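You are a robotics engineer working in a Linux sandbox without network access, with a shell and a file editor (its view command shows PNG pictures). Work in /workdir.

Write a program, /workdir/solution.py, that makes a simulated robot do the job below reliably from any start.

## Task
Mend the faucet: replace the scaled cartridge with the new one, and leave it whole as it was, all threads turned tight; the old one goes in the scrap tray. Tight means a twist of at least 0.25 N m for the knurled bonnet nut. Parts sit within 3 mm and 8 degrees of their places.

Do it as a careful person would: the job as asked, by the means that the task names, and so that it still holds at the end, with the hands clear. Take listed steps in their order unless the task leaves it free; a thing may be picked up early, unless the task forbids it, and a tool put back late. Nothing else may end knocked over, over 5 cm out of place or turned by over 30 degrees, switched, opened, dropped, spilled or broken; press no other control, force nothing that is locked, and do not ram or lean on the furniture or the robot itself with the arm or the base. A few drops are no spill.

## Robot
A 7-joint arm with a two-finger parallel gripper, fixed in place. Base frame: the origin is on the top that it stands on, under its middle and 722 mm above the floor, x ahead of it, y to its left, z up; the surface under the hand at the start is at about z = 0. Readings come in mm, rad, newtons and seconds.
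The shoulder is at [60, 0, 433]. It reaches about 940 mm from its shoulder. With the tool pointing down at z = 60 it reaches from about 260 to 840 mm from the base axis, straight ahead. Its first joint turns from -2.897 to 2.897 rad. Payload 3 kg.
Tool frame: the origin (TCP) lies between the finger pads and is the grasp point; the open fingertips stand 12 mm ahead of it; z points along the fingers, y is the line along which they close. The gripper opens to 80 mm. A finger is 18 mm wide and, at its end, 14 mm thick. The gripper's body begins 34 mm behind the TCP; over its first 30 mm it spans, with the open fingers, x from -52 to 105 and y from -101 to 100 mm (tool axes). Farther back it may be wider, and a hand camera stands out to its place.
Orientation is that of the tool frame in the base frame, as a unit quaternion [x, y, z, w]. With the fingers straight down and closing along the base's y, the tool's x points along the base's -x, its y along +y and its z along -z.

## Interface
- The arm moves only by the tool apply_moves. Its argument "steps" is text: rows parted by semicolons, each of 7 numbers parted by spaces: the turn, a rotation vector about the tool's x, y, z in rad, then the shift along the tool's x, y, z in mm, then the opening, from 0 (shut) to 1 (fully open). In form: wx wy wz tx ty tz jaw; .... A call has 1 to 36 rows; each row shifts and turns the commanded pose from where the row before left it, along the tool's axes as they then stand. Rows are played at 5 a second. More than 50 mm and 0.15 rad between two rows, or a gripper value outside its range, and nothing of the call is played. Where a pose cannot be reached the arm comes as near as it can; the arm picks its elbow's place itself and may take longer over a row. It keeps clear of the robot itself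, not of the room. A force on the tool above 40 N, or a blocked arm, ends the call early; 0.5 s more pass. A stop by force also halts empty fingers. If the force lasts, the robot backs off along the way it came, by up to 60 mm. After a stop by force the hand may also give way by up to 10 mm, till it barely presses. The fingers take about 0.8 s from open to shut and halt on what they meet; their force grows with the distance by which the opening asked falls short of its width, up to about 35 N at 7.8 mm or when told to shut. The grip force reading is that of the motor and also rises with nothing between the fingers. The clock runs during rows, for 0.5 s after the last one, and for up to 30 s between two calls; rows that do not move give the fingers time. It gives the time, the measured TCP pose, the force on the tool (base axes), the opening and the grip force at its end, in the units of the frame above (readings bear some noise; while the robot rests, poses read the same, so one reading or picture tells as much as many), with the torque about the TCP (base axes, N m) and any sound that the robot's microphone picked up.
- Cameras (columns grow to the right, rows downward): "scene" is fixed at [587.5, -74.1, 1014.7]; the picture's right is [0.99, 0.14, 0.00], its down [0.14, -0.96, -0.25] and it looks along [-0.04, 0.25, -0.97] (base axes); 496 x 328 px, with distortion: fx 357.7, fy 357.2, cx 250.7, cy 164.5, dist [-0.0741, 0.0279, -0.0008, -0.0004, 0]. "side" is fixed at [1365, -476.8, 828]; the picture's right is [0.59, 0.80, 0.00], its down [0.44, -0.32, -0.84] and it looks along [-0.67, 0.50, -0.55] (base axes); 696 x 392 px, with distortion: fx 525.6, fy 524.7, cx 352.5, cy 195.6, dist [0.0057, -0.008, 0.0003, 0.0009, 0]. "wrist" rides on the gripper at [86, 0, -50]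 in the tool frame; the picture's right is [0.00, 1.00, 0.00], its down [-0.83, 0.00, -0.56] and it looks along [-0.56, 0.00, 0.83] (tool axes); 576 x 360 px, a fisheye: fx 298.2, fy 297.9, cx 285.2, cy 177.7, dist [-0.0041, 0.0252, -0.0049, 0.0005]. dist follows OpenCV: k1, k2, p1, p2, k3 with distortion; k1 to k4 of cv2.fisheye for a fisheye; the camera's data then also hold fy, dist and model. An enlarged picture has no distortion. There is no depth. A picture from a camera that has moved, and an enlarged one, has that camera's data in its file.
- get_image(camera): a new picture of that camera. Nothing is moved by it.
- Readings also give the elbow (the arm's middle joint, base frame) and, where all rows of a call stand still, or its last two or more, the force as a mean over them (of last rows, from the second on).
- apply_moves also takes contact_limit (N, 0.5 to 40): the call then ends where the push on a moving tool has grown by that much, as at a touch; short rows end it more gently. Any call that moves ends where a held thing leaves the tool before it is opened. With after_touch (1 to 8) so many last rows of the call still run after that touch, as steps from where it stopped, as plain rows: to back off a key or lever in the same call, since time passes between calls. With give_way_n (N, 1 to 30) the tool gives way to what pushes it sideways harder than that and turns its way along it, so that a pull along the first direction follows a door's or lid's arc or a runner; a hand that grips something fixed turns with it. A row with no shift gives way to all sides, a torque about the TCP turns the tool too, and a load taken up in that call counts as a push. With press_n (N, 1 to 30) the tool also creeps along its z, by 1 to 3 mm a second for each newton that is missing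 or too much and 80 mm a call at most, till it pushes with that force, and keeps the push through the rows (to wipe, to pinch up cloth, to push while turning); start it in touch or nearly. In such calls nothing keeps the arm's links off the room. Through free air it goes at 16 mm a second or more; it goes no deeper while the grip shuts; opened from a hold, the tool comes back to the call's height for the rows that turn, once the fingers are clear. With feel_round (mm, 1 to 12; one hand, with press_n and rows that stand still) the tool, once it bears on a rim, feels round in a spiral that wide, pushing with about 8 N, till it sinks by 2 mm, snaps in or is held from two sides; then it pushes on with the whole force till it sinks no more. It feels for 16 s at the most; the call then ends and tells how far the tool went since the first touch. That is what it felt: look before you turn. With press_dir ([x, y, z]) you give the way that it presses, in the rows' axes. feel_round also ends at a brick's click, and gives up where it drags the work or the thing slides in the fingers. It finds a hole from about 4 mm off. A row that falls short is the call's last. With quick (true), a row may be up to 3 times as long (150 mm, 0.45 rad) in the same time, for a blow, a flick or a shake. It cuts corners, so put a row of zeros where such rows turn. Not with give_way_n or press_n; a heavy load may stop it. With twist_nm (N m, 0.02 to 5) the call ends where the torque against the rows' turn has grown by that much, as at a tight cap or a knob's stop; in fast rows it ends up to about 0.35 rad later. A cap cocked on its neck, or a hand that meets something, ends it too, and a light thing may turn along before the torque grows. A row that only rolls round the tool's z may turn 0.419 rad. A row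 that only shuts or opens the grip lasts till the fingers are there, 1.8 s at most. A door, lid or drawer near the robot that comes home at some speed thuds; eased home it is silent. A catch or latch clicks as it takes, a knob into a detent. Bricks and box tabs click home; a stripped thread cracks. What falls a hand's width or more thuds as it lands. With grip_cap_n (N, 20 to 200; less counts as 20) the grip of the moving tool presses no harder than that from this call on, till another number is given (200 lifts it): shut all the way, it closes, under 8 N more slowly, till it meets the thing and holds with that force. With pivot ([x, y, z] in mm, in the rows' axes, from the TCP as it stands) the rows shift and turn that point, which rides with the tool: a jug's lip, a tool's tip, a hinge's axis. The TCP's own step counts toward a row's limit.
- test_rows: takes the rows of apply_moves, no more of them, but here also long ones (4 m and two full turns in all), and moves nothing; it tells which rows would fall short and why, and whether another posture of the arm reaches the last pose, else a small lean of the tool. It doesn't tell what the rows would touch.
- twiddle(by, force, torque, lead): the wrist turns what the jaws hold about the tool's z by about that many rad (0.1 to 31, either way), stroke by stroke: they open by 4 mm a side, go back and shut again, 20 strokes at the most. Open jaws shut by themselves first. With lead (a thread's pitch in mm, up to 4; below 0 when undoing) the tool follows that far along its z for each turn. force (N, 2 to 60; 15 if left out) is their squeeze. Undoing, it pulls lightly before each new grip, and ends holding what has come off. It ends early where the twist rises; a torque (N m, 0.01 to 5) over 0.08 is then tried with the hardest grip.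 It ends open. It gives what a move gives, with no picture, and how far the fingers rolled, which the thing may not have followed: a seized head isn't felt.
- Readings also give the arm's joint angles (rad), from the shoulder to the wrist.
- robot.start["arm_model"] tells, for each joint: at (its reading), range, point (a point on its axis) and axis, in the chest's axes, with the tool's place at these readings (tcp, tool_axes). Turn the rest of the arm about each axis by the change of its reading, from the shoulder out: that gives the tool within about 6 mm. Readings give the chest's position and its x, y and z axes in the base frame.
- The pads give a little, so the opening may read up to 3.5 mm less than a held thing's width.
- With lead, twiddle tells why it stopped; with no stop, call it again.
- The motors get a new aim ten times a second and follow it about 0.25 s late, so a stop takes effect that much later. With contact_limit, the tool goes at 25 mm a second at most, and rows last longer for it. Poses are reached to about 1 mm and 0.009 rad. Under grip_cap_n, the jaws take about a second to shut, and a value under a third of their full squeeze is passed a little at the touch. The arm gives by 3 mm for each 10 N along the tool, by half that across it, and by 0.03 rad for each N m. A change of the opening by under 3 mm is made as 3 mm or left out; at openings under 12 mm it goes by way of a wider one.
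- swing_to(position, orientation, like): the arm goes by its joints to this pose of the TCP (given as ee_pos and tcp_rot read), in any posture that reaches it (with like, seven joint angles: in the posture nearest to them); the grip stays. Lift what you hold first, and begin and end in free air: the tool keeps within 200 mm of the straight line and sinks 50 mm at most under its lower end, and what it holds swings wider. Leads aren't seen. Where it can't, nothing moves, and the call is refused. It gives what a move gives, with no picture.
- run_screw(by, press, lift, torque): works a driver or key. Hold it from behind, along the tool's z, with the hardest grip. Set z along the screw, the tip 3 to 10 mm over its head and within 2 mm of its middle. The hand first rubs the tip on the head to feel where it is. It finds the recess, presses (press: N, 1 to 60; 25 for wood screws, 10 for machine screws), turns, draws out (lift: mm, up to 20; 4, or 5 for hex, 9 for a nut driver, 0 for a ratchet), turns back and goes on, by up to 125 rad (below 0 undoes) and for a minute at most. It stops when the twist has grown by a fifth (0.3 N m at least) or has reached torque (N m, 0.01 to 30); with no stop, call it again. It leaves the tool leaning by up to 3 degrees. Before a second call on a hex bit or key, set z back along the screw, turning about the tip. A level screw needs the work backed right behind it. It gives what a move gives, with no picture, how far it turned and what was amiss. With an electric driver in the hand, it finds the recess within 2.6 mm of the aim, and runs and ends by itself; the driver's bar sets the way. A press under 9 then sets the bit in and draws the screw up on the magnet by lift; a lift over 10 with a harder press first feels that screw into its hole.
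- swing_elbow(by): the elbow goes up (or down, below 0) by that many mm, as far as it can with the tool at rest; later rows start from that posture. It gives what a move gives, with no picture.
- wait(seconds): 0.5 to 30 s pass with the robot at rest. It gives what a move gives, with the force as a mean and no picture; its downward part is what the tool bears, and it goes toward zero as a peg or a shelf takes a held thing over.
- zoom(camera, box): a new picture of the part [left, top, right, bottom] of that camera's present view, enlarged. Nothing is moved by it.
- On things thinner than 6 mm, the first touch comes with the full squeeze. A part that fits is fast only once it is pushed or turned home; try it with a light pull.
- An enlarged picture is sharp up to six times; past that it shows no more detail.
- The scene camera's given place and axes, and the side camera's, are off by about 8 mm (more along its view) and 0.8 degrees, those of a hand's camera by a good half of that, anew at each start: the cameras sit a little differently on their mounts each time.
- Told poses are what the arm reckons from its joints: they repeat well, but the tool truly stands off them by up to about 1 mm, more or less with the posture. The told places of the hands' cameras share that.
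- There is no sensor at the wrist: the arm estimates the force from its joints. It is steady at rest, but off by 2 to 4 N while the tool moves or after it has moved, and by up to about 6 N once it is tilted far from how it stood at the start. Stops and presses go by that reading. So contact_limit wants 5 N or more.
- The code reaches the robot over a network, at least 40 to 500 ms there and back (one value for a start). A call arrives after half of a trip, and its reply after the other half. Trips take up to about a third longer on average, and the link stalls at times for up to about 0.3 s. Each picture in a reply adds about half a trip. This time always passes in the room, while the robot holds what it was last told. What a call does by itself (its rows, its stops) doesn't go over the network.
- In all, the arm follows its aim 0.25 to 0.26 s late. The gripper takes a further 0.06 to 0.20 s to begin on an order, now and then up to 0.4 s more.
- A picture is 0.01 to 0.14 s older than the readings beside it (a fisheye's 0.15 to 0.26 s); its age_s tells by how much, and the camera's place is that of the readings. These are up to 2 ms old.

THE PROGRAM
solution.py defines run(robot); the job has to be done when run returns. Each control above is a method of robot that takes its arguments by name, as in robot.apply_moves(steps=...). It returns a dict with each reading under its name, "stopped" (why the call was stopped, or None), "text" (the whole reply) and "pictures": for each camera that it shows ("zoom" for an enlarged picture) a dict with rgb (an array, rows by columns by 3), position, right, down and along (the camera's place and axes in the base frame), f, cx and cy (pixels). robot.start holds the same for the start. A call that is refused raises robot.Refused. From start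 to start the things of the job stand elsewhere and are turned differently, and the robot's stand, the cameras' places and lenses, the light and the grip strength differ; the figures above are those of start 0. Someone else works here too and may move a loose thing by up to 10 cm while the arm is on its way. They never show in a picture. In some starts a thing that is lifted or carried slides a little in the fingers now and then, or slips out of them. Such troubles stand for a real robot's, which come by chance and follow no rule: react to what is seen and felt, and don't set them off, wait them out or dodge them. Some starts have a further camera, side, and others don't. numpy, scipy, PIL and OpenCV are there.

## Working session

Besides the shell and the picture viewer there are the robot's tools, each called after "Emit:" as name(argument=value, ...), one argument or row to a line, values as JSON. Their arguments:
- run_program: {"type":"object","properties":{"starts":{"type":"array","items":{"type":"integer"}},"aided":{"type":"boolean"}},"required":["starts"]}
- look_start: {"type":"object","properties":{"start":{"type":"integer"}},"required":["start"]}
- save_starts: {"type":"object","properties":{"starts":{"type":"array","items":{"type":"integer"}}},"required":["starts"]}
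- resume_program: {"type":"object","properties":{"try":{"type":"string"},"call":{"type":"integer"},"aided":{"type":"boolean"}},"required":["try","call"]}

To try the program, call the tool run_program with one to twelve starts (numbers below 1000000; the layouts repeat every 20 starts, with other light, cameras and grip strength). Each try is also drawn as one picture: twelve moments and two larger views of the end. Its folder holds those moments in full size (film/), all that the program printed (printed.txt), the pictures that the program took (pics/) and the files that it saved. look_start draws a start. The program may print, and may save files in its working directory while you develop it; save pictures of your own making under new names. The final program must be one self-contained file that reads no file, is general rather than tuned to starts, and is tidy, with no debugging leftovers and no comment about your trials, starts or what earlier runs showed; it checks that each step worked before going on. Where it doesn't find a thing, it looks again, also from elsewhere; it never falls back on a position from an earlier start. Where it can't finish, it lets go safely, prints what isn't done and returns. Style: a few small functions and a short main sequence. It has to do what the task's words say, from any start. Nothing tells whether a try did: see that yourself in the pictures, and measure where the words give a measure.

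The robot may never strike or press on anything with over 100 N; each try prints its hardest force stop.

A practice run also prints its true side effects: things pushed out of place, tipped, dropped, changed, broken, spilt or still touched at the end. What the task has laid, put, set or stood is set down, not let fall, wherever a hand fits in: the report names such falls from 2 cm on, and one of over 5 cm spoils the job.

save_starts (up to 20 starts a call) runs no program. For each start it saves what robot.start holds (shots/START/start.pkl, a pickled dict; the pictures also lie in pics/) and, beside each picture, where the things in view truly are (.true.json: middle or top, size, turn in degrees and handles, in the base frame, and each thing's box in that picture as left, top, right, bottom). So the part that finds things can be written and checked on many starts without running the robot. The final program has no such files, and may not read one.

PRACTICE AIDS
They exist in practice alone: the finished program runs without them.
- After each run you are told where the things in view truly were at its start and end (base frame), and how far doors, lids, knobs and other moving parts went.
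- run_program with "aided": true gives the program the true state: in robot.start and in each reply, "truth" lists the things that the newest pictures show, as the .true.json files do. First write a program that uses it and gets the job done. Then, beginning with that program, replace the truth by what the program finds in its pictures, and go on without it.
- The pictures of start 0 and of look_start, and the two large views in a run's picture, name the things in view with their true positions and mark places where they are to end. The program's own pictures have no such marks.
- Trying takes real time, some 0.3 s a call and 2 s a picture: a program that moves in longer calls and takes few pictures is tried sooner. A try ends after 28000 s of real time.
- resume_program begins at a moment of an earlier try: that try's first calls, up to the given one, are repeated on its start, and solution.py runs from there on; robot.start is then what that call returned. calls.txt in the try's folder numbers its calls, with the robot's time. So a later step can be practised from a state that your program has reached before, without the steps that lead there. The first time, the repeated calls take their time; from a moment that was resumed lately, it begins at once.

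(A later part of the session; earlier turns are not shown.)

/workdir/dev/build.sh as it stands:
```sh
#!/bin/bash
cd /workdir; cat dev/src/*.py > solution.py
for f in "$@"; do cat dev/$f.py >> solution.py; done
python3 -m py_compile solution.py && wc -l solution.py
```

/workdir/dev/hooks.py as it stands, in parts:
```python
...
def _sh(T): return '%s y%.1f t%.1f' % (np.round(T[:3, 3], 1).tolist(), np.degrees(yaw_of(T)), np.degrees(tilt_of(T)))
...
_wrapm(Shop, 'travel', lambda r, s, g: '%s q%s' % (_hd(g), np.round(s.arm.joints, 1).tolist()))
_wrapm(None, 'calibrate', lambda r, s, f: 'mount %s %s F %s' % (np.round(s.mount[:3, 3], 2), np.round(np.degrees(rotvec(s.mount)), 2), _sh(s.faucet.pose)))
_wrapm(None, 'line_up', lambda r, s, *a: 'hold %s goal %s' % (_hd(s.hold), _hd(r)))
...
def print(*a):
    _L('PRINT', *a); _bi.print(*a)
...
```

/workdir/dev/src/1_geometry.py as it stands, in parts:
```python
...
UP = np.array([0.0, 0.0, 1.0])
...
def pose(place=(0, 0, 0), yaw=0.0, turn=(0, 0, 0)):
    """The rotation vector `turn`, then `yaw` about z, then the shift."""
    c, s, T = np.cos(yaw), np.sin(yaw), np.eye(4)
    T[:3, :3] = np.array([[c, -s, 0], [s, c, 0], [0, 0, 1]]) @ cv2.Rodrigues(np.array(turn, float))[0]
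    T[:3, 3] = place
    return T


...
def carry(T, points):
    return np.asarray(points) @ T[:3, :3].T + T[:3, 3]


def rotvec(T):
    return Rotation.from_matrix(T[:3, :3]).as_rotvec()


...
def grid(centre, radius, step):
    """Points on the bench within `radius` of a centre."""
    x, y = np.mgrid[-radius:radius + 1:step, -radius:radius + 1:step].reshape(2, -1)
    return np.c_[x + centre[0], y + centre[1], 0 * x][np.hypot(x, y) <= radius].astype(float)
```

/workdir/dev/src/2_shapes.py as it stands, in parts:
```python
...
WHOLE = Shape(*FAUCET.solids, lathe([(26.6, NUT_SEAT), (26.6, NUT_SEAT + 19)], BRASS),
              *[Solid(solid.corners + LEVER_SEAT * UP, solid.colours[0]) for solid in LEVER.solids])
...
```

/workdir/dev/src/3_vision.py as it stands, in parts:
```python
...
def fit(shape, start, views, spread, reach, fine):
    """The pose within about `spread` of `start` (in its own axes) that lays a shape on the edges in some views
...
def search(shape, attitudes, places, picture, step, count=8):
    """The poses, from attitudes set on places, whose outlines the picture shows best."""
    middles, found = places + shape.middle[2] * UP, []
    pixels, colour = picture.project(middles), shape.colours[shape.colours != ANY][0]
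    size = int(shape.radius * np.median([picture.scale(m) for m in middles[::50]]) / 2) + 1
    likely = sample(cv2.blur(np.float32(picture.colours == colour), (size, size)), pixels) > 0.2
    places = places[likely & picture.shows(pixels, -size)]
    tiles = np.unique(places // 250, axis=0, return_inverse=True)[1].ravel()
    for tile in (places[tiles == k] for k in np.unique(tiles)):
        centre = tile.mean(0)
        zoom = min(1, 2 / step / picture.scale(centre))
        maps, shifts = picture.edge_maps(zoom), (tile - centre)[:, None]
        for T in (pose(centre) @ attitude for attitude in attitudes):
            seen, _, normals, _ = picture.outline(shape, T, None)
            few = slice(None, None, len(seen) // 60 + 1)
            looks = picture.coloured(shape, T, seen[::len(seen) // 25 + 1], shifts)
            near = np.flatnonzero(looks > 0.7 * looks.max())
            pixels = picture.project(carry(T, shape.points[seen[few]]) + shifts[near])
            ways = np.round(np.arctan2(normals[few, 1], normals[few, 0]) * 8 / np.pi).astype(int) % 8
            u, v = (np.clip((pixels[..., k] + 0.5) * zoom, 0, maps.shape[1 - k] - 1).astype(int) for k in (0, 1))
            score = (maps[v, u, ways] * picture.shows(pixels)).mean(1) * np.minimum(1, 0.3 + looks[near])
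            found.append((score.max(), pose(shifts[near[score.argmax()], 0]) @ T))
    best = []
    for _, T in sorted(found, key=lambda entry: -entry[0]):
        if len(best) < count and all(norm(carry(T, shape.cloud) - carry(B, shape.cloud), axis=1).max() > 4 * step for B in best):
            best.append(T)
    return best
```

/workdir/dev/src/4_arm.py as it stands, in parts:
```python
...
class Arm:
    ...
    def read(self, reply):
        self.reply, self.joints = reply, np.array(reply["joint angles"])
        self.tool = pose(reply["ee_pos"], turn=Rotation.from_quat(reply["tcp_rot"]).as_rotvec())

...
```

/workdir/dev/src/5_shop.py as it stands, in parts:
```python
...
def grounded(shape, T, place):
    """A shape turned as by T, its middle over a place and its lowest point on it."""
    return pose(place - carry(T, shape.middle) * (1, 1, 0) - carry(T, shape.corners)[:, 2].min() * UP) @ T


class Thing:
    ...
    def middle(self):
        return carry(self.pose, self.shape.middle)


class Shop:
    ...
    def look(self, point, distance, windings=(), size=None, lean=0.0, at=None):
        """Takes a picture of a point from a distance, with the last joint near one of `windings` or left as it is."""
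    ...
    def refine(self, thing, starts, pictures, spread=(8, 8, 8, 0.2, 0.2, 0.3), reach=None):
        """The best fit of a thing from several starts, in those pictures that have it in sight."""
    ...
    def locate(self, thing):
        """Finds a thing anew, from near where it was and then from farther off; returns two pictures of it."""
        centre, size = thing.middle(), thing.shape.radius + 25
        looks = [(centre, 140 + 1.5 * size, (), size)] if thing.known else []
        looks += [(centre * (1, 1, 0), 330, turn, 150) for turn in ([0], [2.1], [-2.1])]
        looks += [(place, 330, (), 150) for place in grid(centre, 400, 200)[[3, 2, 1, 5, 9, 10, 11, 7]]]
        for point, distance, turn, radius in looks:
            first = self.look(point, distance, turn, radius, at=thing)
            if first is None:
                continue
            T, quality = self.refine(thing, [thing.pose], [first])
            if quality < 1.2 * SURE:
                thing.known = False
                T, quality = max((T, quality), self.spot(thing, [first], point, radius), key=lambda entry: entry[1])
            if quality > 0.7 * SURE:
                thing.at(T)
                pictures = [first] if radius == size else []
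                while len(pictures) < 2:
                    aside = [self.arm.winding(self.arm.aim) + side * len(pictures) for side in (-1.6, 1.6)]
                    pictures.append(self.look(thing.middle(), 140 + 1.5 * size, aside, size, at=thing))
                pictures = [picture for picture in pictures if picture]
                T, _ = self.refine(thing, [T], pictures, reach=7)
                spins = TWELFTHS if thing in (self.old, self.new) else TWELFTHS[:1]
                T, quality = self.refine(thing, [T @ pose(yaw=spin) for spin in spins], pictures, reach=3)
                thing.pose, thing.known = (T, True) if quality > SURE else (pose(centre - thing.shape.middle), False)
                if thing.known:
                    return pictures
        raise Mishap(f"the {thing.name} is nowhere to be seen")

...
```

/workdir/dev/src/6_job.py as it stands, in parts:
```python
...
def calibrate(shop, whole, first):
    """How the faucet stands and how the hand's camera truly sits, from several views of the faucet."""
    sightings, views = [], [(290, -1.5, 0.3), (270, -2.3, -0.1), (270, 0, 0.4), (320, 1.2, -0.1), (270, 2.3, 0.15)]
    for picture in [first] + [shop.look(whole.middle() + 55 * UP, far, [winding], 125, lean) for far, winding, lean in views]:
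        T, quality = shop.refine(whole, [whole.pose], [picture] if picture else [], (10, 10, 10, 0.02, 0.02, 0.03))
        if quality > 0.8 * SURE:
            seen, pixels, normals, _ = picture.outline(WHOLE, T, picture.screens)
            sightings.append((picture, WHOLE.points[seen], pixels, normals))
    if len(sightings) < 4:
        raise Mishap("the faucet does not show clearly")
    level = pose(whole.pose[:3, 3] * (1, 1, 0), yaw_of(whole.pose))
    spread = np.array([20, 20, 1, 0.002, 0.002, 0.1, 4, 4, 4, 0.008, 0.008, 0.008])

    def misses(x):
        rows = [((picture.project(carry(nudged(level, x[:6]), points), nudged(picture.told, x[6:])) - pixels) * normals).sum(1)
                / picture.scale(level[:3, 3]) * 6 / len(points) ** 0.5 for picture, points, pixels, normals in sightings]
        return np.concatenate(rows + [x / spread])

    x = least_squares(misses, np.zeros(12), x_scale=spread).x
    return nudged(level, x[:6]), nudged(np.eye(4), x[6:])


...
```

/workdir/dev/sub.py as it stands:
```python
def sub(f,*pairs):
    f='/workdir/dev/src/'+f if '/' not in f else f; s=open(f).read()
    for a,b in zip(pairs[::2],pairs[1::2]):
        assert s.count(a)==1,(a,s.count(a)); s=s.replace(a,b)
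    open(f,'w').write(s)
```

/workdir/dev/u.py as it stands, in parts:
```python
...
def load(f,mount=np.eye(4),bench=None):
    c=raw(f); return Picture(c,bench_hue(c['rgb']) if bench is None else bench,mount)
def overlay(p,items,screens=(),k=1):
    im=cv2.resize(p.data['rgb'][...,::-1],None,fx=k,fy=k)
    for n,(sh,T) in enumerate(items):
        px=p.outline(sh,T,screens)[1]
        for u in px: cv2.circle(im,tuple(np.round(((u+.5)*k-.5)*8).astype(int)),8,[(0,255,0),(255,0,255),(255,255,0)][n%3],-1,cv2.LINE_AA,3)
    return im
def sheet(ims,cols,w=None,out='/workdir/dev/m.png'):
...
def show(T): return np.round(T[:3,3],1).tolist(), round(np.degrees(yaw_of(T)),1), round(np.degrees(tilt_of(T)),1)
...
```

```bash
cd /workdir; python3 - <<'EOF'
exec(open('/workdir/dev/sub.py').read())
sub('/workdir/dev/hooks.py',"lambda r, s, f: 'mount %s %s F %s' % (np.round(s.mount[:3, 3], 2), np.round(np.degrees(rotvec(s.mount)), 2), _sh(s.faucet.pose))","lambda r, s, *a: 'mount %s %s F %s' % (np.round(r[1][:3, 3], 2), np.round(np.degrees(rotvec(r[1])), 2), _sh(r[0]))")
EOF
cat > dev/t.py <<'EOF'
exec(open('/workdir/dev/u.py').read())
S=pose((531.9,158.2,-3.0)); ims=[]
for f in sorted(glob.glob('runs/016_start0/pics/*zoom.png')):
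    p=load(f); T,q=fit(WHOLE,S,[(p,[])],(10,10,10,.02,.02,.03),13.5,.6); print(show(T),round(q,2),end=' | ')
    c=search(WHOLE,[grounded(WHOLE,pose(),np.zeros(3))],grid(carry(S,WHOLE.middle),24,2),p,2,1)[0]
    T2,q2=fit(WHOLE,c,[(p,[])],(10,10,10,.02,.02,.03),4,.6); print(show(T2),round(q2,2))
    ims.append(overlay(p,[(WHOLE,T)]))
sheet(ims,3)
EOF
python3 dev/t.py
```

```text
([532.7, 159.2, -5.1], np.float64(-0.3), np.float64(0.6)) 0.49 | ([532.1, 158.4, -3.4], np.float64(-0.2), np.float64(0.5)) 0.47
([534.6, 164.4, -0.3], np.float64(-0.1), np.float64(1.5)) 0.49 | ([534.5, 164.7, -0.7], np.float64(-0.0), np.float64(0.6)) 0.65
([532.9, 166.9, -1.8], np.float64(-0.3), np.float64(0.9)) 0.52 | ([532.9, 166.9, -1.8], np.float64(-0.3), np.float64(1.0)) 0.53
([531.6, 159.7, -1.0], np.float64(0.0), np.float64(0.8)) 0.68 | ([531.6, 159.7, -1.0], np.float64(0.0), np.float64(0.8)) 0.68
([527.5, 161.1, -3.5], np.float64(0.0), np.float64(1.1)) 0.58 | ([527.5, 161.1, -3.5], np.float64(0.0), np.float64(1.1)) 0.58
([532.0, 158.1, -14.9], np.float64(-0.0), np.float64(0.4)) 0.36 | ([526.7, 164.8, -0.7], np.float64(-0.1), np.float64(0.8)) 0.68
```

View /workdir/dev/m.png

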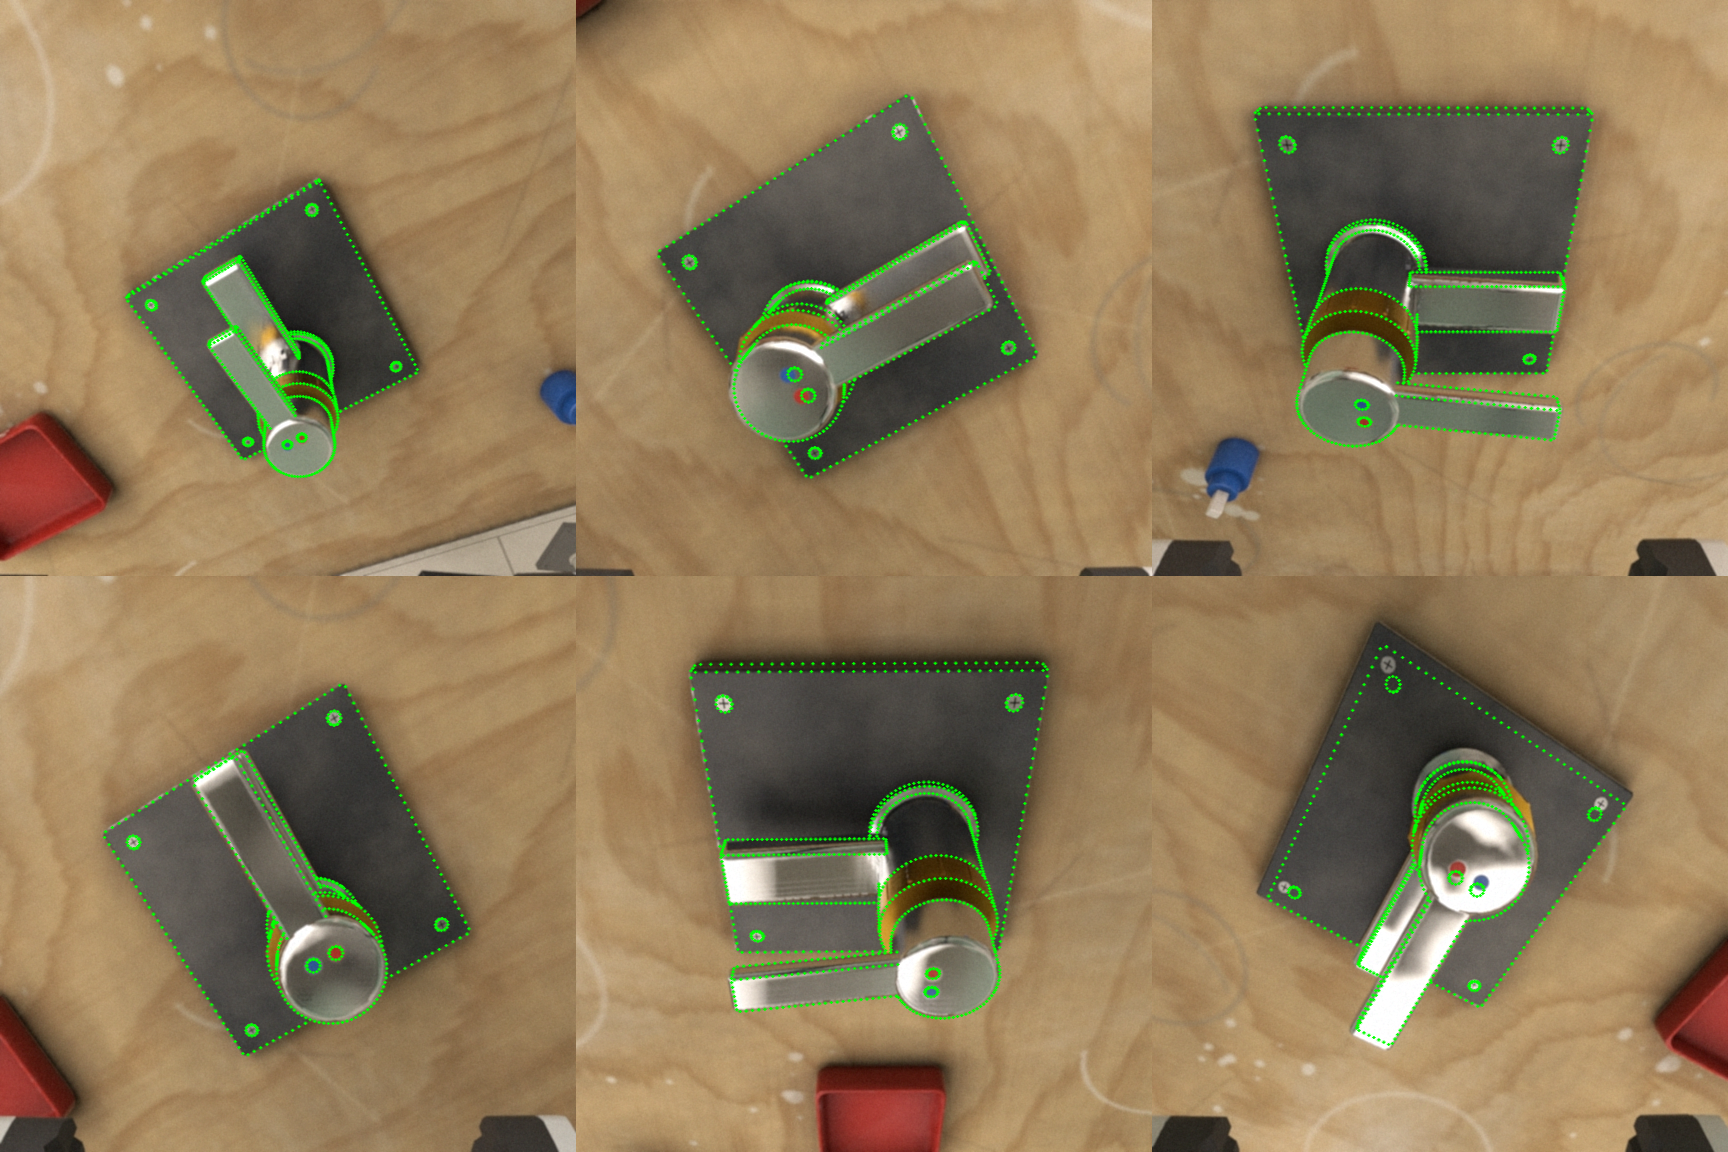

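```bash
cd /workdir; python3 - <<'EOF'
exec(open('/workdir/dev/sub.py').read())
sub('6_job.py','''    for picture in [first] + [shop.look(whole.middle() + 55 * UP, far, [winding], 125, lean) for far, winding, lean in views]:
        T, quality = shop.refine(whole, [whole.pose], [picture] if picture else [], (10, 10, 10, 0.02, 0.02, 0.03))
''','''    pictures = [first] + [shop.look(whole.middle() + 55 * UP, far, [winding], 125, lean) for far, winding, lean in views]
    for picture in filter(None, pictures):
        starts = search(WHOLE, [grounded(WHOLE, whole.pose, 0 * UP)], grid(whole.middle(), 30, 2), picture, 2)
        T, quality = shop.refine(whole, starts, [picture], (10, 10, 10, 0.02, 0.02, 0.03), 4)
''')
sub('5_shop.py','''                T, _ = self.refine(thing, [T], pictures, reach=7)
''','''                ray = (T - first.pose)[:3, 3] / norm((T - first.pose)[:3, 3])
                T, _ = self.refine(thing, [pose(depth * ray) @ T for depth in (0, -7, 7, -15, 15)], pictures)
''')
sub('3_vision.py','''    tiles = np.unique(places // 250, axis=0, return_inverse=True)[1].ravel()
''','''    tiles = np.unique((places - middles.min(0) * (1, 1, 0)) // 300, axis=0, return_inverse=True)[1].ravel()
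''')
EOF
dev/build.sh hooks
```

```text
1077 solution.py
```

Emit:
run_program(
  starts=[0],
)

```text
start 0: the program ran to its end; ended at 2704 s after 1332 calls; force stops 0; side effects: none; picture: runs/017_start0/film.png
truly, at the start (base frame, mm): new cartridge middle [348.0, 300.0, 32.0], turned -127.0 degrees; knurled bonnet nut middle [530.0, 165.0, 93.0], turned 0.0 degrees; faucet lever middle [530.0, 132.0, 129.0], turned 0.0 degrees; scrap tray top [800.0, 145.0, 4.0], turned 0.0 degrees; faucet leaflet middle [533.0, 495.0, 133.0], turned -9.0 degrees
truly, at the end (base frame, mm): new cartridge middle [530.0, 163.0, 98.0], turned -1.0 degrees; knurled bonnet nut middle [530.0, 165.0, 93.0], turned -84.0 degrees; faucet lever middle [467.0, -76.0, 18.0], turned -90.0 degrees; scaled cartridge middle [797.0, 138.0, 36.0], turned 30.0 degrees; scrap tray top [800.0, 145.0, 4.0], turned 0.0 degrees; scrap tray middle [800.0, 145.0, 14.0], turned 0.0 degrees; faucet leaflet middle [533.0, 495.0, 133.0], turned -9.0 degrees
Mishap: the bonnet nut did not come tight.
Mishap: the bonnet nut did not come tight.
Mishap: the bonnet nut did not come tight.
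Mishap: the bonnet nut does not sit right.
Mishap: the bonnet nut did not come tight.
Mishap: the bonnet nut did not come tight.
Mishap: the bonnet nut did not come tight.
Mishap: the bonnet nut did not come tight.
Mishap: the bonnet nut did not come tight.
Mishap: the bonnet nut did not come tight.
Stopped, as the bonnet nut did not come tight. Not done: screw the bonnet nut tight; press the lever on.
```

```bash
cd /workdir; cat runs/017_start0/log.txt | cut -c1-190 | head -130
```

```text
   0.0 c0 refine faucet n8 p1 [515.0, 150.3, -4.5] y0.5 t0.5 q0.75 (0.5s)
   0.0 c0 spot faucet (9.0s)
  12.8 c1 travel [485.7, 70.1, 369.5] h-120 l9 q[0.7, -0.2, -0.4, 2.5, -0.2, 1.0, -0.7] (0.0s)
  12.8 c2 refine faucet n8 p1 [531.3, 159.3, -2.9] y-0.0 t0.3 q0.48 (0.6s)
  12.8 c2 spot faucet (0.9s)
  17.2 c3 travel [512.0, 139.8, 272.4] h-30 l17 q[0.7, 0.0, -0.4, 2.6, -0.6, 0.4, -1.8] (0.0s)
  19.5 c5 travel [583.7, 128.8, 247.0] h0 l-6 q[0.6, 0.3, -0.4, 2.2, 0.2, 0.8, -3.0] (0.0s)
  24.3 c7 travel [552.8, 168.0, 249.1] h-120 l23 q[1.1, 0.5, -0.8, 2.1, 0.1, 1.0, -0.7] (0.0s)
  27.8 c9 travel [452.4, 130.0, 289.6] h-180 l-6 q[1.1, -0.3, -0.8, 2.7, -0.4, 0.5, 0.6] (0.0s)
  30.8 c11 travel [529.6, 133.4, 254.1] h120 l9 q[1.1, 0.2, -0.9, 2.4, 0.5, 0.7, 0.9] (0.0s)
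  30.8 c12 refine faucet n1 p1 [531.6, 159.6, -3.7] y-0.0 t0.9 q0.50 (0.1s)
  30.8 c12 refine faucet n1 p1 [534.5, 165.1, -1.2] y-0.2 t0.6 q0.65 (0.1s)
  30.8 c12 refine faucet n1 p1 [532.2, 166.6, -1.9] y-0.1 t0.8 q0.53 (0.1s)
  30.8 c12 refine faucet n1 p1 [531.8, 159.9, -1.0] y0.1 t0.8 q0.69 (0.1s)
  30.8 c12 refine faucet n1 p1 [527.5, 161.2, -3.5] y0.0 t1.1 q0.59 (0.1s)
  30.8 c12 refine faucet n1 p1 [526.5, 164.8, -0.7] y-0.1 t0.8 q0.67 (0.1s)
  30.8 c12 calibrate mount [ 1.58 -0.8  -0.94] [-0.65  0.2   0.15] F [530.4, 164.0, 0.1] y-0.1 t0.1 (1.7s)
  34.9 c13 travel [425.1, 225.5, 486.1] h150 l6 q[1.2, -0.5, -0.6, 2.3, -0.2, 1.3, 1.2] (0.0s)
  38.2 c15 travel [468.9, 58.7, 486.1] h-120 l6 q[1.4, -0.8, -0.9, 2.3, -0.6, 1.5, -0.3] (0.0s)
  42.1 c17 travel [652.3, 163.4, 486.1] h0 l6 q[2.2, -0.9, -1.4, 1.7, -1.0, 1.5, -2.3] (0.0s)
  42.1 c18 refine leaflet n24 p3 [535.5, 493.8, -1.6] y-8.9 t0.3 q0.56 (1.3s)
  42.1 c18 spot leaflet (3.4s)
  42.1 c18 refine carton n24 p3 [910.9, -69.2, -3.1] y-173.2 t0.0 q0.51 (0.9s)
  42.1 c18 spot carton (2.4s)
  42.1 c18 refine scrap tray n24 p3 [800.3, 144.5, -3.4] y179.2 t0.2 q0.31 (1.9s)
  42.1 c18 spot scrap tray (2.3s)
  42.1 c18 refine new cartridge n24 p3 [348.4, 300.4, -5.7] y151.3 t3.5 q0.38 (2.2s)
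  42.1 c18 spot new cartridge (7.3s)
  64.0 c19 travel [260.9, 176.0, 500.6] h150 l17 q[1.1, -1.0, -0.4, 2.6, -0.0, 1.5, 1.4] (0.0s)
  67.9 c21 travel [279.8, 141.1, 500.6] h-90 l17 q[1.7, -1.1, -0.6, 2.5, -0.6, 1.9, -0.2] (0.0s)
  71.2 c23 travel [303.3, 163.4, 500.6] h0 l17 q[1.9, -1.5, -0.6, 2.7, -1.0, 1.9, -1.6] (0.0s)
  71.2 c24 refine scrap tray n16 p3 [778.4, 157.0, 1.9] y89.3 t0.2 q0.32 (1.2s)
  71.2 c24 spot scrap tray (1.5s)
  79.6 c25 travel [519.5, -65.9, 500.6] h120 l17 q[1.2, -0.6, -1.2, 2.1, -0.3, 1.5, 1.2] (0.0s)
  82.8 c27 travel [510.3, -96.9, 500.6] h-150 l17 q[1.4, -0.8, -1.2, 2.0, -0.8, 1.8, -0.1] (0.0s)
  86.7 c29 travel [549.9, -98.0, 500.6] h-30 l17 q[1.5, -1.3, -1.0, 2.2, -1.3, 1.7, -2.0] (0.0s)
  86.7 c30 refine scrap tray n24 p3 [797.1, 141.5, 2.4] y-0.4 t0.3 q0.32 (2.7s)
  86.7 c30 spot scrap tray (3.2s)
  93.4 c31 travel [580.7, 163.4, 358.1] h0 l0 q[2.1, -1.3, -1.4, 2.1, -1.2, 1.6, -2.1] (0.0s)
  93.4 c32 refine lever n1 p1 [531.0, 164.8, 110.0] y-1.1 t1.8 q0.73 (0.0s)
  96.8 c33 travel [529.8, 114.5, 357.1] h-90 l0 q[1.8, -1.1, -1.4, 2.3, -1.1, 1.4, -0.6] (0.0s)
  96.8 c34 refine lever n5 p2 [530.7, 164.4, 108.7] y-0.3 t3.1 q0.62 (0.3s)
  96.8 c34 refine lever n1 p2 [530.7, 164.4, 108.8] y-0.2 t3.2 q0.62 (0.1s)
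 104.6 c35 travel [529.9, 164.6, 163.8] h-60 l2 q[2.1, -1.2, -1.8, 2.3, -1.5, 1.2, -0.9] (0.0s)
 106.5 c38 refine lever n1 p1 [530.7, 164.9, 108.8] y-0.2 t3.2 q0.52 (0.0s)
 110.0 c40   > {'contact_limit': 8} [528.8, 165.1, 123.0] h-60 l2 w60.2 F [-0.4, -0.2, 2.4] T [0.11, -0.26, 0.12]  []
 111.7 c41 take lever w44.2 hold [-0.4, -0.0, 14.7] h-60 l0 hand [529.5, 165.1, 123.4] h-60 l2 goal [500.4, -76.0, 0.0] y-90.0 t0.0 (5.1s)
 113.8 c42   > {} [528.7, 165.2, 140.7] h-60 l2 w44.2 F [0.8, -2.9, -3.5] T [0.32, -0.14, 0.12]  ['heard: pop']
 117.9 c43 travel [500.4, -75.6, 34.7] h-150 l0 q[1.7, -1.3, -2.1, 2.3, -1.7, 1.0, 0.3] (0.1s)
 120.7 c44   > {'contact_limit': 6} [500.0, -75.7, 13.1] h-150 l0 w44.2 F [-0.5, -0.9, -1.2] T [0.21, -0.21, 0.2] stopped in row 11: the force on the tool changed by as much as was asked; th
 126.8 c47 travel [524.1, 154.3, 240.4] h-120 l0 q[2.0, -1.2, -1.6, 2.3, -1.3, 1.3, 0.1] (0.1s)
 126.8 c48 refine bonnet nut n1 p1 [531.2, 166.3, 80.6] y2.2 t1.9 q0.58 (0.0s)
 130.2 c49 travel [540.7, 159.8, 238.0] h-30 l0 q[2.1, -1.3, -1.6, 2.3, -1.4, 1.4, -1.5] (0.0s)
 130.2 c50 refine bonnet nut n5 p2 [530.4, 164.5, 83.0] y13.9 t0.1 q0.83 (0.2s)
 130.2 c50 refine bonnet nut n1 p2 [530.5, 164.4, 83.2] y14.3 t0.4 q0.81 (0.0s)
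 142.7 c51 travel [530.4, 164.5, 138.7] h-106 l0 q[2.1, -1.3, -1.9, 2.2, -1.6, 1.2, -0.1] (0.0s)
 144.6 c54 refine bonnet nut n1 p1 [530.3, 164.4, 83.3] y14.4 t0.4 q0.87 (0.0s)
 148.1 c56   > {'contact_limit': 8} [530.5, 164.6, 99.0] h-106 l0 w67.8 F [-0.2, -2.2, 1.3] T [0.22, -0.11, 0.2]  []
 150.0 c57 take bonnet nut w51.8 hold [-0.6, 0.6, 15.5] h-120 l-0 hand [529.5, 164.9, 98.8] h-106 l-0 goal [440.4, 314.0, 0.1] y0.0 t0.0 (9.4s)
 162.8 c64 stroke [528.4, 165.2, 101.2] h-15 l-0 w51.8 F[-5.1, 0.9, -2.2] T[0.5, 0.11, 0.06] (0.0s)
 176.9 c70 stroke [529.0, 165.1, 101.7] h-15 l-1 w51.8 F[0.7, 4.6, -3.1] T[-0.58, 0.11, 0.06] (0.0s)
 192.0 c77 stroke [527.8, 165.4, 101.7] h-15 l-1 w51.8 F[-5.2, 5.6, -3.3] T[-0.58, 0.17, 0.14] (0.0s)
 207.1 c84 stroke [528.2, 165.2, 102.3] h-15 l-0 w51.8 F[-5.4, 1.6, -1.3] T[0.48, -0.21, 0.06] (0.0s)
 222.1 c91 stroke [528.7, 165.1, 101.6] h-16 l-0 w51.8 F[-2.3, 1.6, -1.9] T[-0.13, -0.52, -0.06] (0.0s)
 236.9 c98 stroke [529.6, 165.0, 102.1] h-16 l-0 w51.8 F[-2.7, -0.8, -2.4] T[0.29, -0.22, -0.04] (0.0s)
 251.5 c105 stroke [529.2, 164.8, 102.8] h-15 l-0 w52.2 F[-3.9, 0.6, -1.4] T[0.23, -0.06, 0.17] (0.0s)
 266.0 c112 stroke [528.6, 164.7, 102.8] h-15 l-0 w52.5 F[-2.2, 3.2, -1.7] T[0.14, 0.01, 0.07] (0.0s)
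 280.4 c119 stroke [529.8, 164.3, 102.7] h-15 l-1 w52.2 F[-2.6, -0.4, -0.5] T[0.24, -0.08, 0.02] (0.0s)
 294.3 c125 stroke [531.1, 164.6, 102.7] h-15 l-0 w52.2 F[4.0, 0.2, -0.2] T[0.17, 0.16, 0.02] (0.0s)
 303.2 c128 travel [440.4, 314.0, 34.7] h-120 l0 q[2.6, -1.4, -2.1, 2.1, -1.7, 1.0, 0.5] (0.3s)
 305.9 c129   > {'contact_limit': 6} [440.1, 313.5, 14.8] h-120 l-0 w52.2 F [0.1, -1.4, 1.8] T [0.12, -0.18, 0.0] stopped in row 11: the force on the tool changed by as much as was asked; th
 311.8 c132 travel [509.1, 152.4, 255.7] h-150 l0 q[2.0, -1.1, -1.6, 2.4, -1.3, 1.2, 0.6] (0.0s)
 311.8 c133 refine scaled cartridge n1 p1 [528.9, 163.1, 67.0] y1.2 t1.0 q0.79 (0.0s)
 315.4 c134 travel [540.7, 142.0, 257.0] h-60 l0 q[2.0, -1.3, -1.6, 2.3, -1.3, 1.4, -1.0] (0.0s)
 315.4 c135 refine scaled cartridge n5 p2 [530.0, 163.8, 65.4] y2.0 t0.5 q0.69 (0.3s)
 315.4 c135 refine scaled cartridge n12 p2 [530.0, 163.8, 65.4] y2.0 t0.5 q0.69 (0.8s)
 321.4 c136 travel [530.3, 164.0, 151.4] h-148 l0 q[2.2, -1.2, -1.9, 2.3, -1.5, 1.2, 0.6] (0.0s)
 323.3 c139 refine scaled cartridge n1 p1 [529.8, 164.1, 65.5] y1.9 t0.5 q0.71 (0.0s)
 327.3 c141   > {'contact_limit': 8} [529.1, 164.2, 111.8] h-148 l1 w38.7 F [-0.5, -3.4, -0.4] T [0.41, -0.1, 0.12]  []
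 328.7 c142 take scaled cartridge w23.0 hold [-1.1, 0.0, 46.4] h-150 l0 hand [529.0, 164.3, 111.9] h-148 l1 goal [797.1, 141.5, 6.1] y30.0 t0.0 (1.8s)
 334.5 c144 travel [796.2, 140.9, 92.6] h-120 l0 q[2.7, -1.6, -1.9, 1.1, -1.4, 1.3, -0.4] (0.1s)
 334.5 c145 refine scrap tray n1 p1 [797.7, 140.7, 2.3] y-0.4 t0.3 q0.51 (0.0s)
 335.7 c146 travel [796.2, 140.9, 72.6] h-120 l0 q[2.7, -1.6, -2.0, 1.1, -1.4, 1.2, -0.4] (0.0s)
 338.7 c147   > {'contact_limit': 6} [795.7, 139.7, 50.1] h-120 l0 w23.0 F [0.5, -0.2, -0.1] T [0.16, -0.1, 0.18] stopped in row 12: the force on the tool changed by as much as was asked; th
 342.9 c150 travel [784.0, 119.5, 193.7] h-120 l0 q[2.6, -1.4, -1.9, 1.3, -1.3, 1.3, -0.4] (0.0s)
 342.9 c151 refine scaled cartridge n1 p1 [795.7, 137.9, 5.8] y30.0 t0.2 q0.72 (0.0s)
 346.4 c152 travel [775.0, 150.6, 195.8] h150 l0 q[2.6, -1.3, -2.0, 1.3, -1.2, 1.3, 1.2] (0.0s)
 346.4 c153 refine scaled cartridge n5 p2 [796.6, 139.2, 3.8] y30.5 t0.2 q0.67 (0.3s)
 346.4 c153 refine scaled cartridge n12 p2 [796.5, 139.2, 3.8] y30.6 t0.2 q0.67 (0.8s)
 346.4 c153 refine scrap tray n1 p2 [797.6, 142.1, 3.3] y-0.1 t0.4 q0.50 (0.1s)
 352.4 c154 travel [325.1, 301.3, 184.3] h-180 l0 q[2.4, -1.0, -1.8, 2.6, -1.4, 1.0, 1.7] (0.1s)
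 352.4 c155 refine new cartridge n1 p1 [349.5, 299.0, -0.8] y145.2 t0.1 q0.74 (0.0s)
 355.8 c156 travel [348.9, 274.7, 189.2] h-90 l0 q[2.3, -1.1, -1.7, 2.6, -1.4, 1.1, 0.1] (0.0s)
 355.8 c157 refine new cartridge n5 p2 [349.5, 299.0, -0.9] y144.9 t0.3 q0.67 (0.3s)
 355.8 c157 refine new cartridge n12 p2 [349.6, 299.0, -0.9] y-127.3 t0.3 q0.69 (0.7s)
 360.9 c158 travel [349.8, 299.0, 85.1] h-157 l0 q[2.5, -1.2, -2.0, 2.4, -1.7, 1.0, 1.4] (0.0s)
 362.8 c161 refine new cartridge n1 p1 [349.9, 299.3, -0.8] y-127.7 t0.3 q0.70 (0.0s)
 366.3 c163   > {'contact_limit': 8} [350.0, 298.8, 44.6] h-158 l1 w38.7 F [-0.4, -0.7, 0.7] T [0.07, -0.08, 0.15]  []
 367.5 c164 take new cartridge w23.0 hold [0.5, 0.2, 45.6] h-30 l0 hand [350.0, 298.7, 44.8] h-158 l1 goal [530.4, 164.0, 65.8] y-0.1 t0.1 (1.4s)
 374.1 c166 travel [531.0, 164.2, 146.4] h-30 l0 q[2.2, -1.1, -1.9, 2.3, -1.4, 1.0, -1.4] (0.1s)
 375.9 c169 refine new cartridge n3 p1 [530.9, 163.5, 100.5] y-1.1 t0.2 q0.72 (0.1s)
 375.9 c169 refine faucet n1 p1 [530.4, 164.0, 0.0] y-0.1 t0.1 q0.56 (0.1s)
 379.1 c172 line_up hold [-0.2, 0.6, 45.6] h-29 l0 goal [530.2, 164.6, 111.4] h-29 l0 (0.4s)
 383.0 c173   > {'contact_limit': 6} [529.6, 165.1, 110.8] h-29 l0 w23.0 F [-0.8, -2.8, 1.3] T [0.31, -0.14, -0.01] stopped in row 16: the force on the tool changed by as much as was asked; 
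 387.5 c176 travel [550.4, 151.8, 255.2] h-30 l0 q[2.1, -1.0, -1.7, 2.3, -1.2, 1.2, -1.6] (0.0s)
 387.5 c177 refine new cartridge n1 p1 [531.8, 163.5, 68.2] y0.9 t0.5 q0.76 (0.0s)
 390.9 c178 travel [519.3, 142.7, 258.2] h-120 l0 q[2.0, -0.8, -1.7, 2.4, -1.0, 1.0, -0.1] (0.0s)
 390.9 c179 refine new cartridge n5 p2 [530.0, 164.1, 65.3] y1.3 t0.3 q0.69 (0.3s)
 390.9 c179 refine new cartridge n12 p2 [530.0, 164.1, 65.4] y1.3 t0.4 q0.69 (0.7s)
 390.9 c179 check_seated new cartridge [ 0.5 65.3] (1.4s)
 394.6 c180 travel [439.5, 301.9, 157.5] h-90 l0 q[2.6, -0.9, -2.0, 2.3, -1.3, 0.9, -0.1] (0.0s)
 394.6 c181 refine bonnet nut n1 p1 [441.5, 314.2, -0.2] y-118.8 t0.3 q0.84 (0.0s)
 398.1 c182 travel [429.9, 314.8, 157.2] h-180 l0 q[2.7, -0.8, -2.1, 2.3, -1.2, 0.8, 1.5] (0.0s)
 398.1 c183 refine bonnet nut n5 p2 [441.7, 314.2, -0.2] y-118.9 t0.5 q0.81 (0.3s)
 398.1 c183 refine bonnet nut n1 p2 [441.7, 314.2, -0.2] y-118.9 t0.5 q0.80 (0.0s)
 403.5 c184 travel [441.6, 314.3, 55.3] h-59 l1 q[2.7, -1.2, -2.2, 2.2, -1.6, 0.9, -0.5] (0.1s)
 405.4 c187 refine bonnet nut n1 p1 [441.7, 314.0, -0.2] y-118.8 t0.4 q0.80 (0.0s)
 408.9 c189   > {'contact_limit': 8} [441.3, 313.8, 14.8] h-59 l1 w67.8 F [1.2, -1.3, 1.8] T [0.12, -0.03, 0.16]  []
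 410.6 c190 take bonnet nut w51.8 hold [0.1, 0.2, 15.1] h60 l0 hand [441.8, 313.9, 14.9] h-59 l0 goal [530.4, 164.0, 88.1] y179.9 t0.1 (1.1s)
 416.2 c192 travel [530.3, 163.8, 152.1] h-120 l0 q[2.2, -1.0, -2.0, 2.3, -1.4, 1.0, 0.1] (0.1s)
 418.1 c195 refine bonnet nut n3 p1 [531.5, 165.2, 137.8] y179.9 t0.6 q0.87 (0.1s)
 418.1 c195 refine faucet n1 p1 [530.0, 163.7, 0.0] y-0.1 t0.1 q0.58 (0.1s)
 421.2 c198 line_up hold [1.1, 0.5, 14.9] h60 l0 goal [529.0, 163.3, 102.9] h-120 l0 (0.4s)
 426.4 c199   > {'contact_limit': 6} [528.7, 163.4, 102.6] h-121 l0 w51.8 F [-1.1, -1.9, -0.5] T [0.16, -0.21, 0.19] stopped in row 22: the force on the tool changed by as much as was asked;
 430.9 c202 travel [523.5, 154.1, 245.1] h-120 l0 q[2.0, -0.9, -1.7, 2.3, -1.2, 1.1, 0.0] (0.0s)
 430.9 c203 refine bonnet nut n1 p1 [530.0, 164.0, 87.9] y179.1 t0.3 q0.90 (0.0s)
 434.3 c204 travel [539.7, 157.7, 245.3] h-30 l0 q[2.1, -1.1, -1.7, 2.3, -1.3, 1.2, -1.5] (0.0s)
 434.3 c205 refine bonnet nut n5 p2 [530.1, 164.3, 87.2] y179.0 t0.4 q0.85 (0.3s)
 434.3 c205 refine bonnet nut n1 p2 [530.1, 164.3, 87.2] y179.0 t0.4 q0.85 (0.1s)
 434.3 c205 check_seated bonnet nut [ 0.47 87.15] (0.7s)
```

```bash
cd /workdir; sed -n 131,175p runs/017_start0/log.txt | cut -c1-260; grep -n "twist" runs/017_start0/log.txt | grep stopped | head -3 | cut -c100-400; tail -1 runs/017_start0/log.txt; sed -n 60,72p runs/017_start0/calls.txt | cut -c1-150
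```

```text
 436.6 c206 travel [530.4, 164.0, 141.1] h-31 l-0 q[2.2, -1.2, -1.9, 2.3, -1.5, 1.1, -1.4] (0.0s)
 447.0 c212   > {'twist_nm': 0.5} [528.7, 165.2, 100.2] h149 l0 w52.2 F [-3.1, 2.6, 1.0] T [0.01, 0.2, 0.06]  []
 447.0 c212 stroke [528.7, 165.2, 100.2] h149 l0 w52.2 F[-3.1, 2.6, 1.0] T[0.01, 0.2, 0.06] (0.0s)
 460.4 c217   > {'twist_nm': 0.5} [528.7, 165.3, 100.4] h149 l0 w51.8 F [-4.9, 1.2, 0.9] T [0.29, -0.15, 0.18]  []
 460.4 c217 stroke [528.7, 165.3, 100.4] h149 l0 w51.8 F[-4.9, 1.2, 0.9] T[0.29, -0.15, 0.18] (0.0s)
 476.6 c223   > {'twist_nm': 0.5} [528.2, 165.9, 100.3] h149 l-0 w51.8 F [-6.0, -0.9, 0.7] T [0.33, -0.29, 0.17]  []
 476.6 c223 stroke [528.2, 165.9, 100.3] h149 l-0 w51.8 F[-6.0, -0.9, 0.7] T[0.33, -0.29, 0.17] (0.0s)
 491.6 c229   > {'twist_nm': 0.5} [528.3, 165.6, 99.4] h149 l0 w51.8 F [-5.7, -1.2, -0.4] T [0.28, -0.4, 0.07]  []
 491.6 c229 stroke [528.3, 165.6, 99.4] h149 l0 w51.8 F[-5.7, -1.2, -0.4] T[0.28, -0.4, 0.07] (0.0s)
 506.8 c235   > {'twist_nm': 0.5} [528.0, 165.8, 100.5] h149 l-0 w51.8 F [-6.7, 3.3, 0.2] T [0.2, -0.43, 0.17]  []
 506.8 c235 stroke [528.0, 165.8, 100.5] h149 l-0 w51.8 F[-6.7, 3.3, 0.2] T[0.2, -0.43, 0.17] (0.0s)
 521.1 c241   > {'twist_nm': 0.5} [528.1, 165.5, 99.8] h149 l0 w51.8 F [-3.8, 2.6, -0.1] T [-0.2, -0.34, 0.42]  []
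 521.1 c241 stroke [528.1, 165.5, 99.8] h149 l0 w51.8 F[-3.8, 2.6, -0.1] T[-0.2, -0.34, 0.42] (0.0s)
 532.4 c247   > {'twist_nm': 0.5} [531.1, 163.9, 100.9] h-37 l-0 w51.8 F [-1.4, -0.9, -0.5] T [0.79, -0.78, -0.23] stopped in row 2: the torque grew by the amount asked; the commanded pose is now the measured one []
 532.4 c247 stroke [531.1, 163.9, 100.9] h-37 l-0 w51.8 F[-1.4, -0.9, -0.5] T[0.79, -0.78, -0.23] (0.0s)
 536.9 c250 travel [540.8, 157.6, 240.3] h-30 l0 q[2.1, -1.1, -1.7, 2.3, -1.3, 1.2, -1.5] (0.0s)
 536.9 c251 refine bonnet nut n1 p1 [530.5, 164.1, 83.3] y-37.3 t0.2 q0.87 (0.0s)
 540.3 c252 travel [524.2, 154.3, 240.7] h-120 l0 q[2.0, -0.9, -1.7, 2.3, -1.1, 1.0, 0.0] (0.0s)
 540.3 c253 refine bonnet nut n5 p2 [530.3, 164.3, 83.0] y-36.8 t0.4 q0.78 (0.3s)
 540.3 c253 refine bonnet nut n1 p2 [530.4, 164.3, 83.0] y-36.9 t0.6 q0.77 (0.1s)
 540.3 c253 check_seated bonnet nut [ 0.35 82.94] (0.7s)
 540.3 c253 PRINT Mishap: the bonnet nut did not come tight.
 541.8 c254 travel [524.0, 154.6, 240.4] h-120 l0 q[2.1, -0.9, -1.7, 2.3, -1.1, 1.0, 0.0] (0.0s)
 541.8 c255 refine bonnet nut n1 p1 [530.1, 163.8, 83.7] y-37.4 t0.5 q0.87 (0.0s)
 545.2 c256 travel [539.8, 157.5, 241.1] h-30 l0 q[2.1, -1.1, -1.7, 2.3, -1.3, 1.2, -1.5] (0.0s)
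 545.2 c257 refine bonnet nut n5 p2 [530.2, 164.5, 82.8] y-37.4 t0.5 q0.83 (0.3s)
 545.2 c257 refine bonnet nut n1 p2 [530.2, 164.5, 82.8] y-37.4 t0.5 q0.83 (0.1s)
 549.6 c258 travel [530.2, 164.4, 138.3] h-97 l-1 q[2.2, -1.1, -2.0, 2.3, -1.4, 1.0, -0.3] (0.0s)
 551.5 c261 refine bonnet nut n1 p1 [530.3, 164.7, 82.9] y-37.4 t0.5 q0.87 (0.0s)
 555.1 c263   > {'contact_limit': 8} [530.8, 164.6, 98.3] h-98 l-0 w67.8 F [-0.1, -2.1, 0.6] T [0.28, -0.12, 0.18]  []
 556.4 c264 take bonnet nut w51.8 hold [-0.5, -0.8, 14.8] h-60 l0 hand [529.4, 164.2, 97.7] h-97 l-0 goal [530.4, 164.0, 88.1] y-60.1 t0.1 (1.6s)
 570.2 c271 stroke [528.7, 165.5, 102.0] h-37 l0 w51.8 F[-4.2, 3.8, -4.3] T[-0.11, 0.05, -0.01] (0.0s)
 584.9 c278 stroke [528.9, 165.1, 101.6] h-37 l-0 w51.8 F[-0.6, 0.8, -3.2] T[0.42, 0.23, -0.02] (0.0s)
 599.4 c285 stroke [528.1, 166.0, 101.9] h-37 l-0 w51.8 F[-6.1, 2.5, -4.0] T[0.26, -0.25, 0.21] (0.0s)
 614.0 c292 stroke [529.0, 165.4, 101.3] h-37 l-1 w52.2 F[-4.3, 1.8, -0.1] T[0.19, -0.3, 0.02] (0.0s)
 628.8 c299 stroke [528.3, 165.4, 101.8] h-37 l-0 w51.8 F[-4.4, 1.5, -2.6] T[0.34, 0.01, 0.0] (0.0s)
 643.9 c306 stroke [528.1, 165.9, 101.8] h-37 l0 w52.5 F[-6.5, 3.0, -1.3] T[0.38, -0.29, 0.06] (0.0s)
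 658.4 c313 stroke [529.0, 164.8, 102.6] h-37 l0 w52.8 F[1.1, -0.4, -2.2] T[0.36, 0.07, 0.14] (0.0s)
 673.0 c320 stroke [528.8, 165.2, 102.8] h-37 l-0 w52.5 F[-3.2, 0.7, -1.0] T[0.35, -0.22, 0.02] (0.0s)
 681.0 c323 travel [530.4, 164.0, 151.8] h-120 l0 q[2.2, -1.0, -2.0, 2.3, -1.3, 0.9, 0.1] (0.2s)
 682.9 c326 refine bonnet nut n3 p1 [531.5, 163.5, 138.3] y-119.2 t0.5 q0.87 (0.1s)
 682.9 c326 refine faucet n1 p1 [530.1, 164.1, 0.0] y-0.1 t0.1 q0.59 (0.1s)
 686.1 c329 line_up hold [-0.8, -0.9, 13.2] h-1 l1 goal [529.7, 165.3, 101.3] h-121 l1 (0.5s)
 691.2 c330   > {'contact_limit': 6} [530.0, 165.5, 101.3] h-121 l1 w52.5 F [0.2, -1.5, -0.6] T [0.21, -0.22, 0.14] stopped in row 22: the force on the tool changed by as much as was asked; the commanded pose now lies on the r []
 695.7 c333 travel [524.0, 154.7, 245.5] h-120 l0 q[2.0, -0.9, -1.7, 2.3, -1.1, 1.0, 0.0] (0.0s)
0.79, -0.78, -0.23] stopped in row 2: the torque grew by the amount asked; the commanded pose is now the measured one []
5, -0.27, -0.05] stopped in row 16: the torque grew by the amount asked; the commanded pose is now the measured one []
32, 0.17, -0.21] stopped in row 2: the torque grew by the amount asked; the commanded pose is now the measured one []
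2704.5 c1332 end real 2494s cpu 103s
60 156.9 s apply_moves
61 157.9 s apply_moves
62 158.8 s apply_moves
63 160.5 s apply_moves
64 162.8 s apply_moves
65 164.8 s apply_moves
66 166.7 s apply_moves
67 172.0 s apply_moves
68 172.9 s apply_moves
69 174.6 s apply_moves
70 176.9 s apply_moves
71 178.9 s apply_moves
72 180.9 s apply_moves
```

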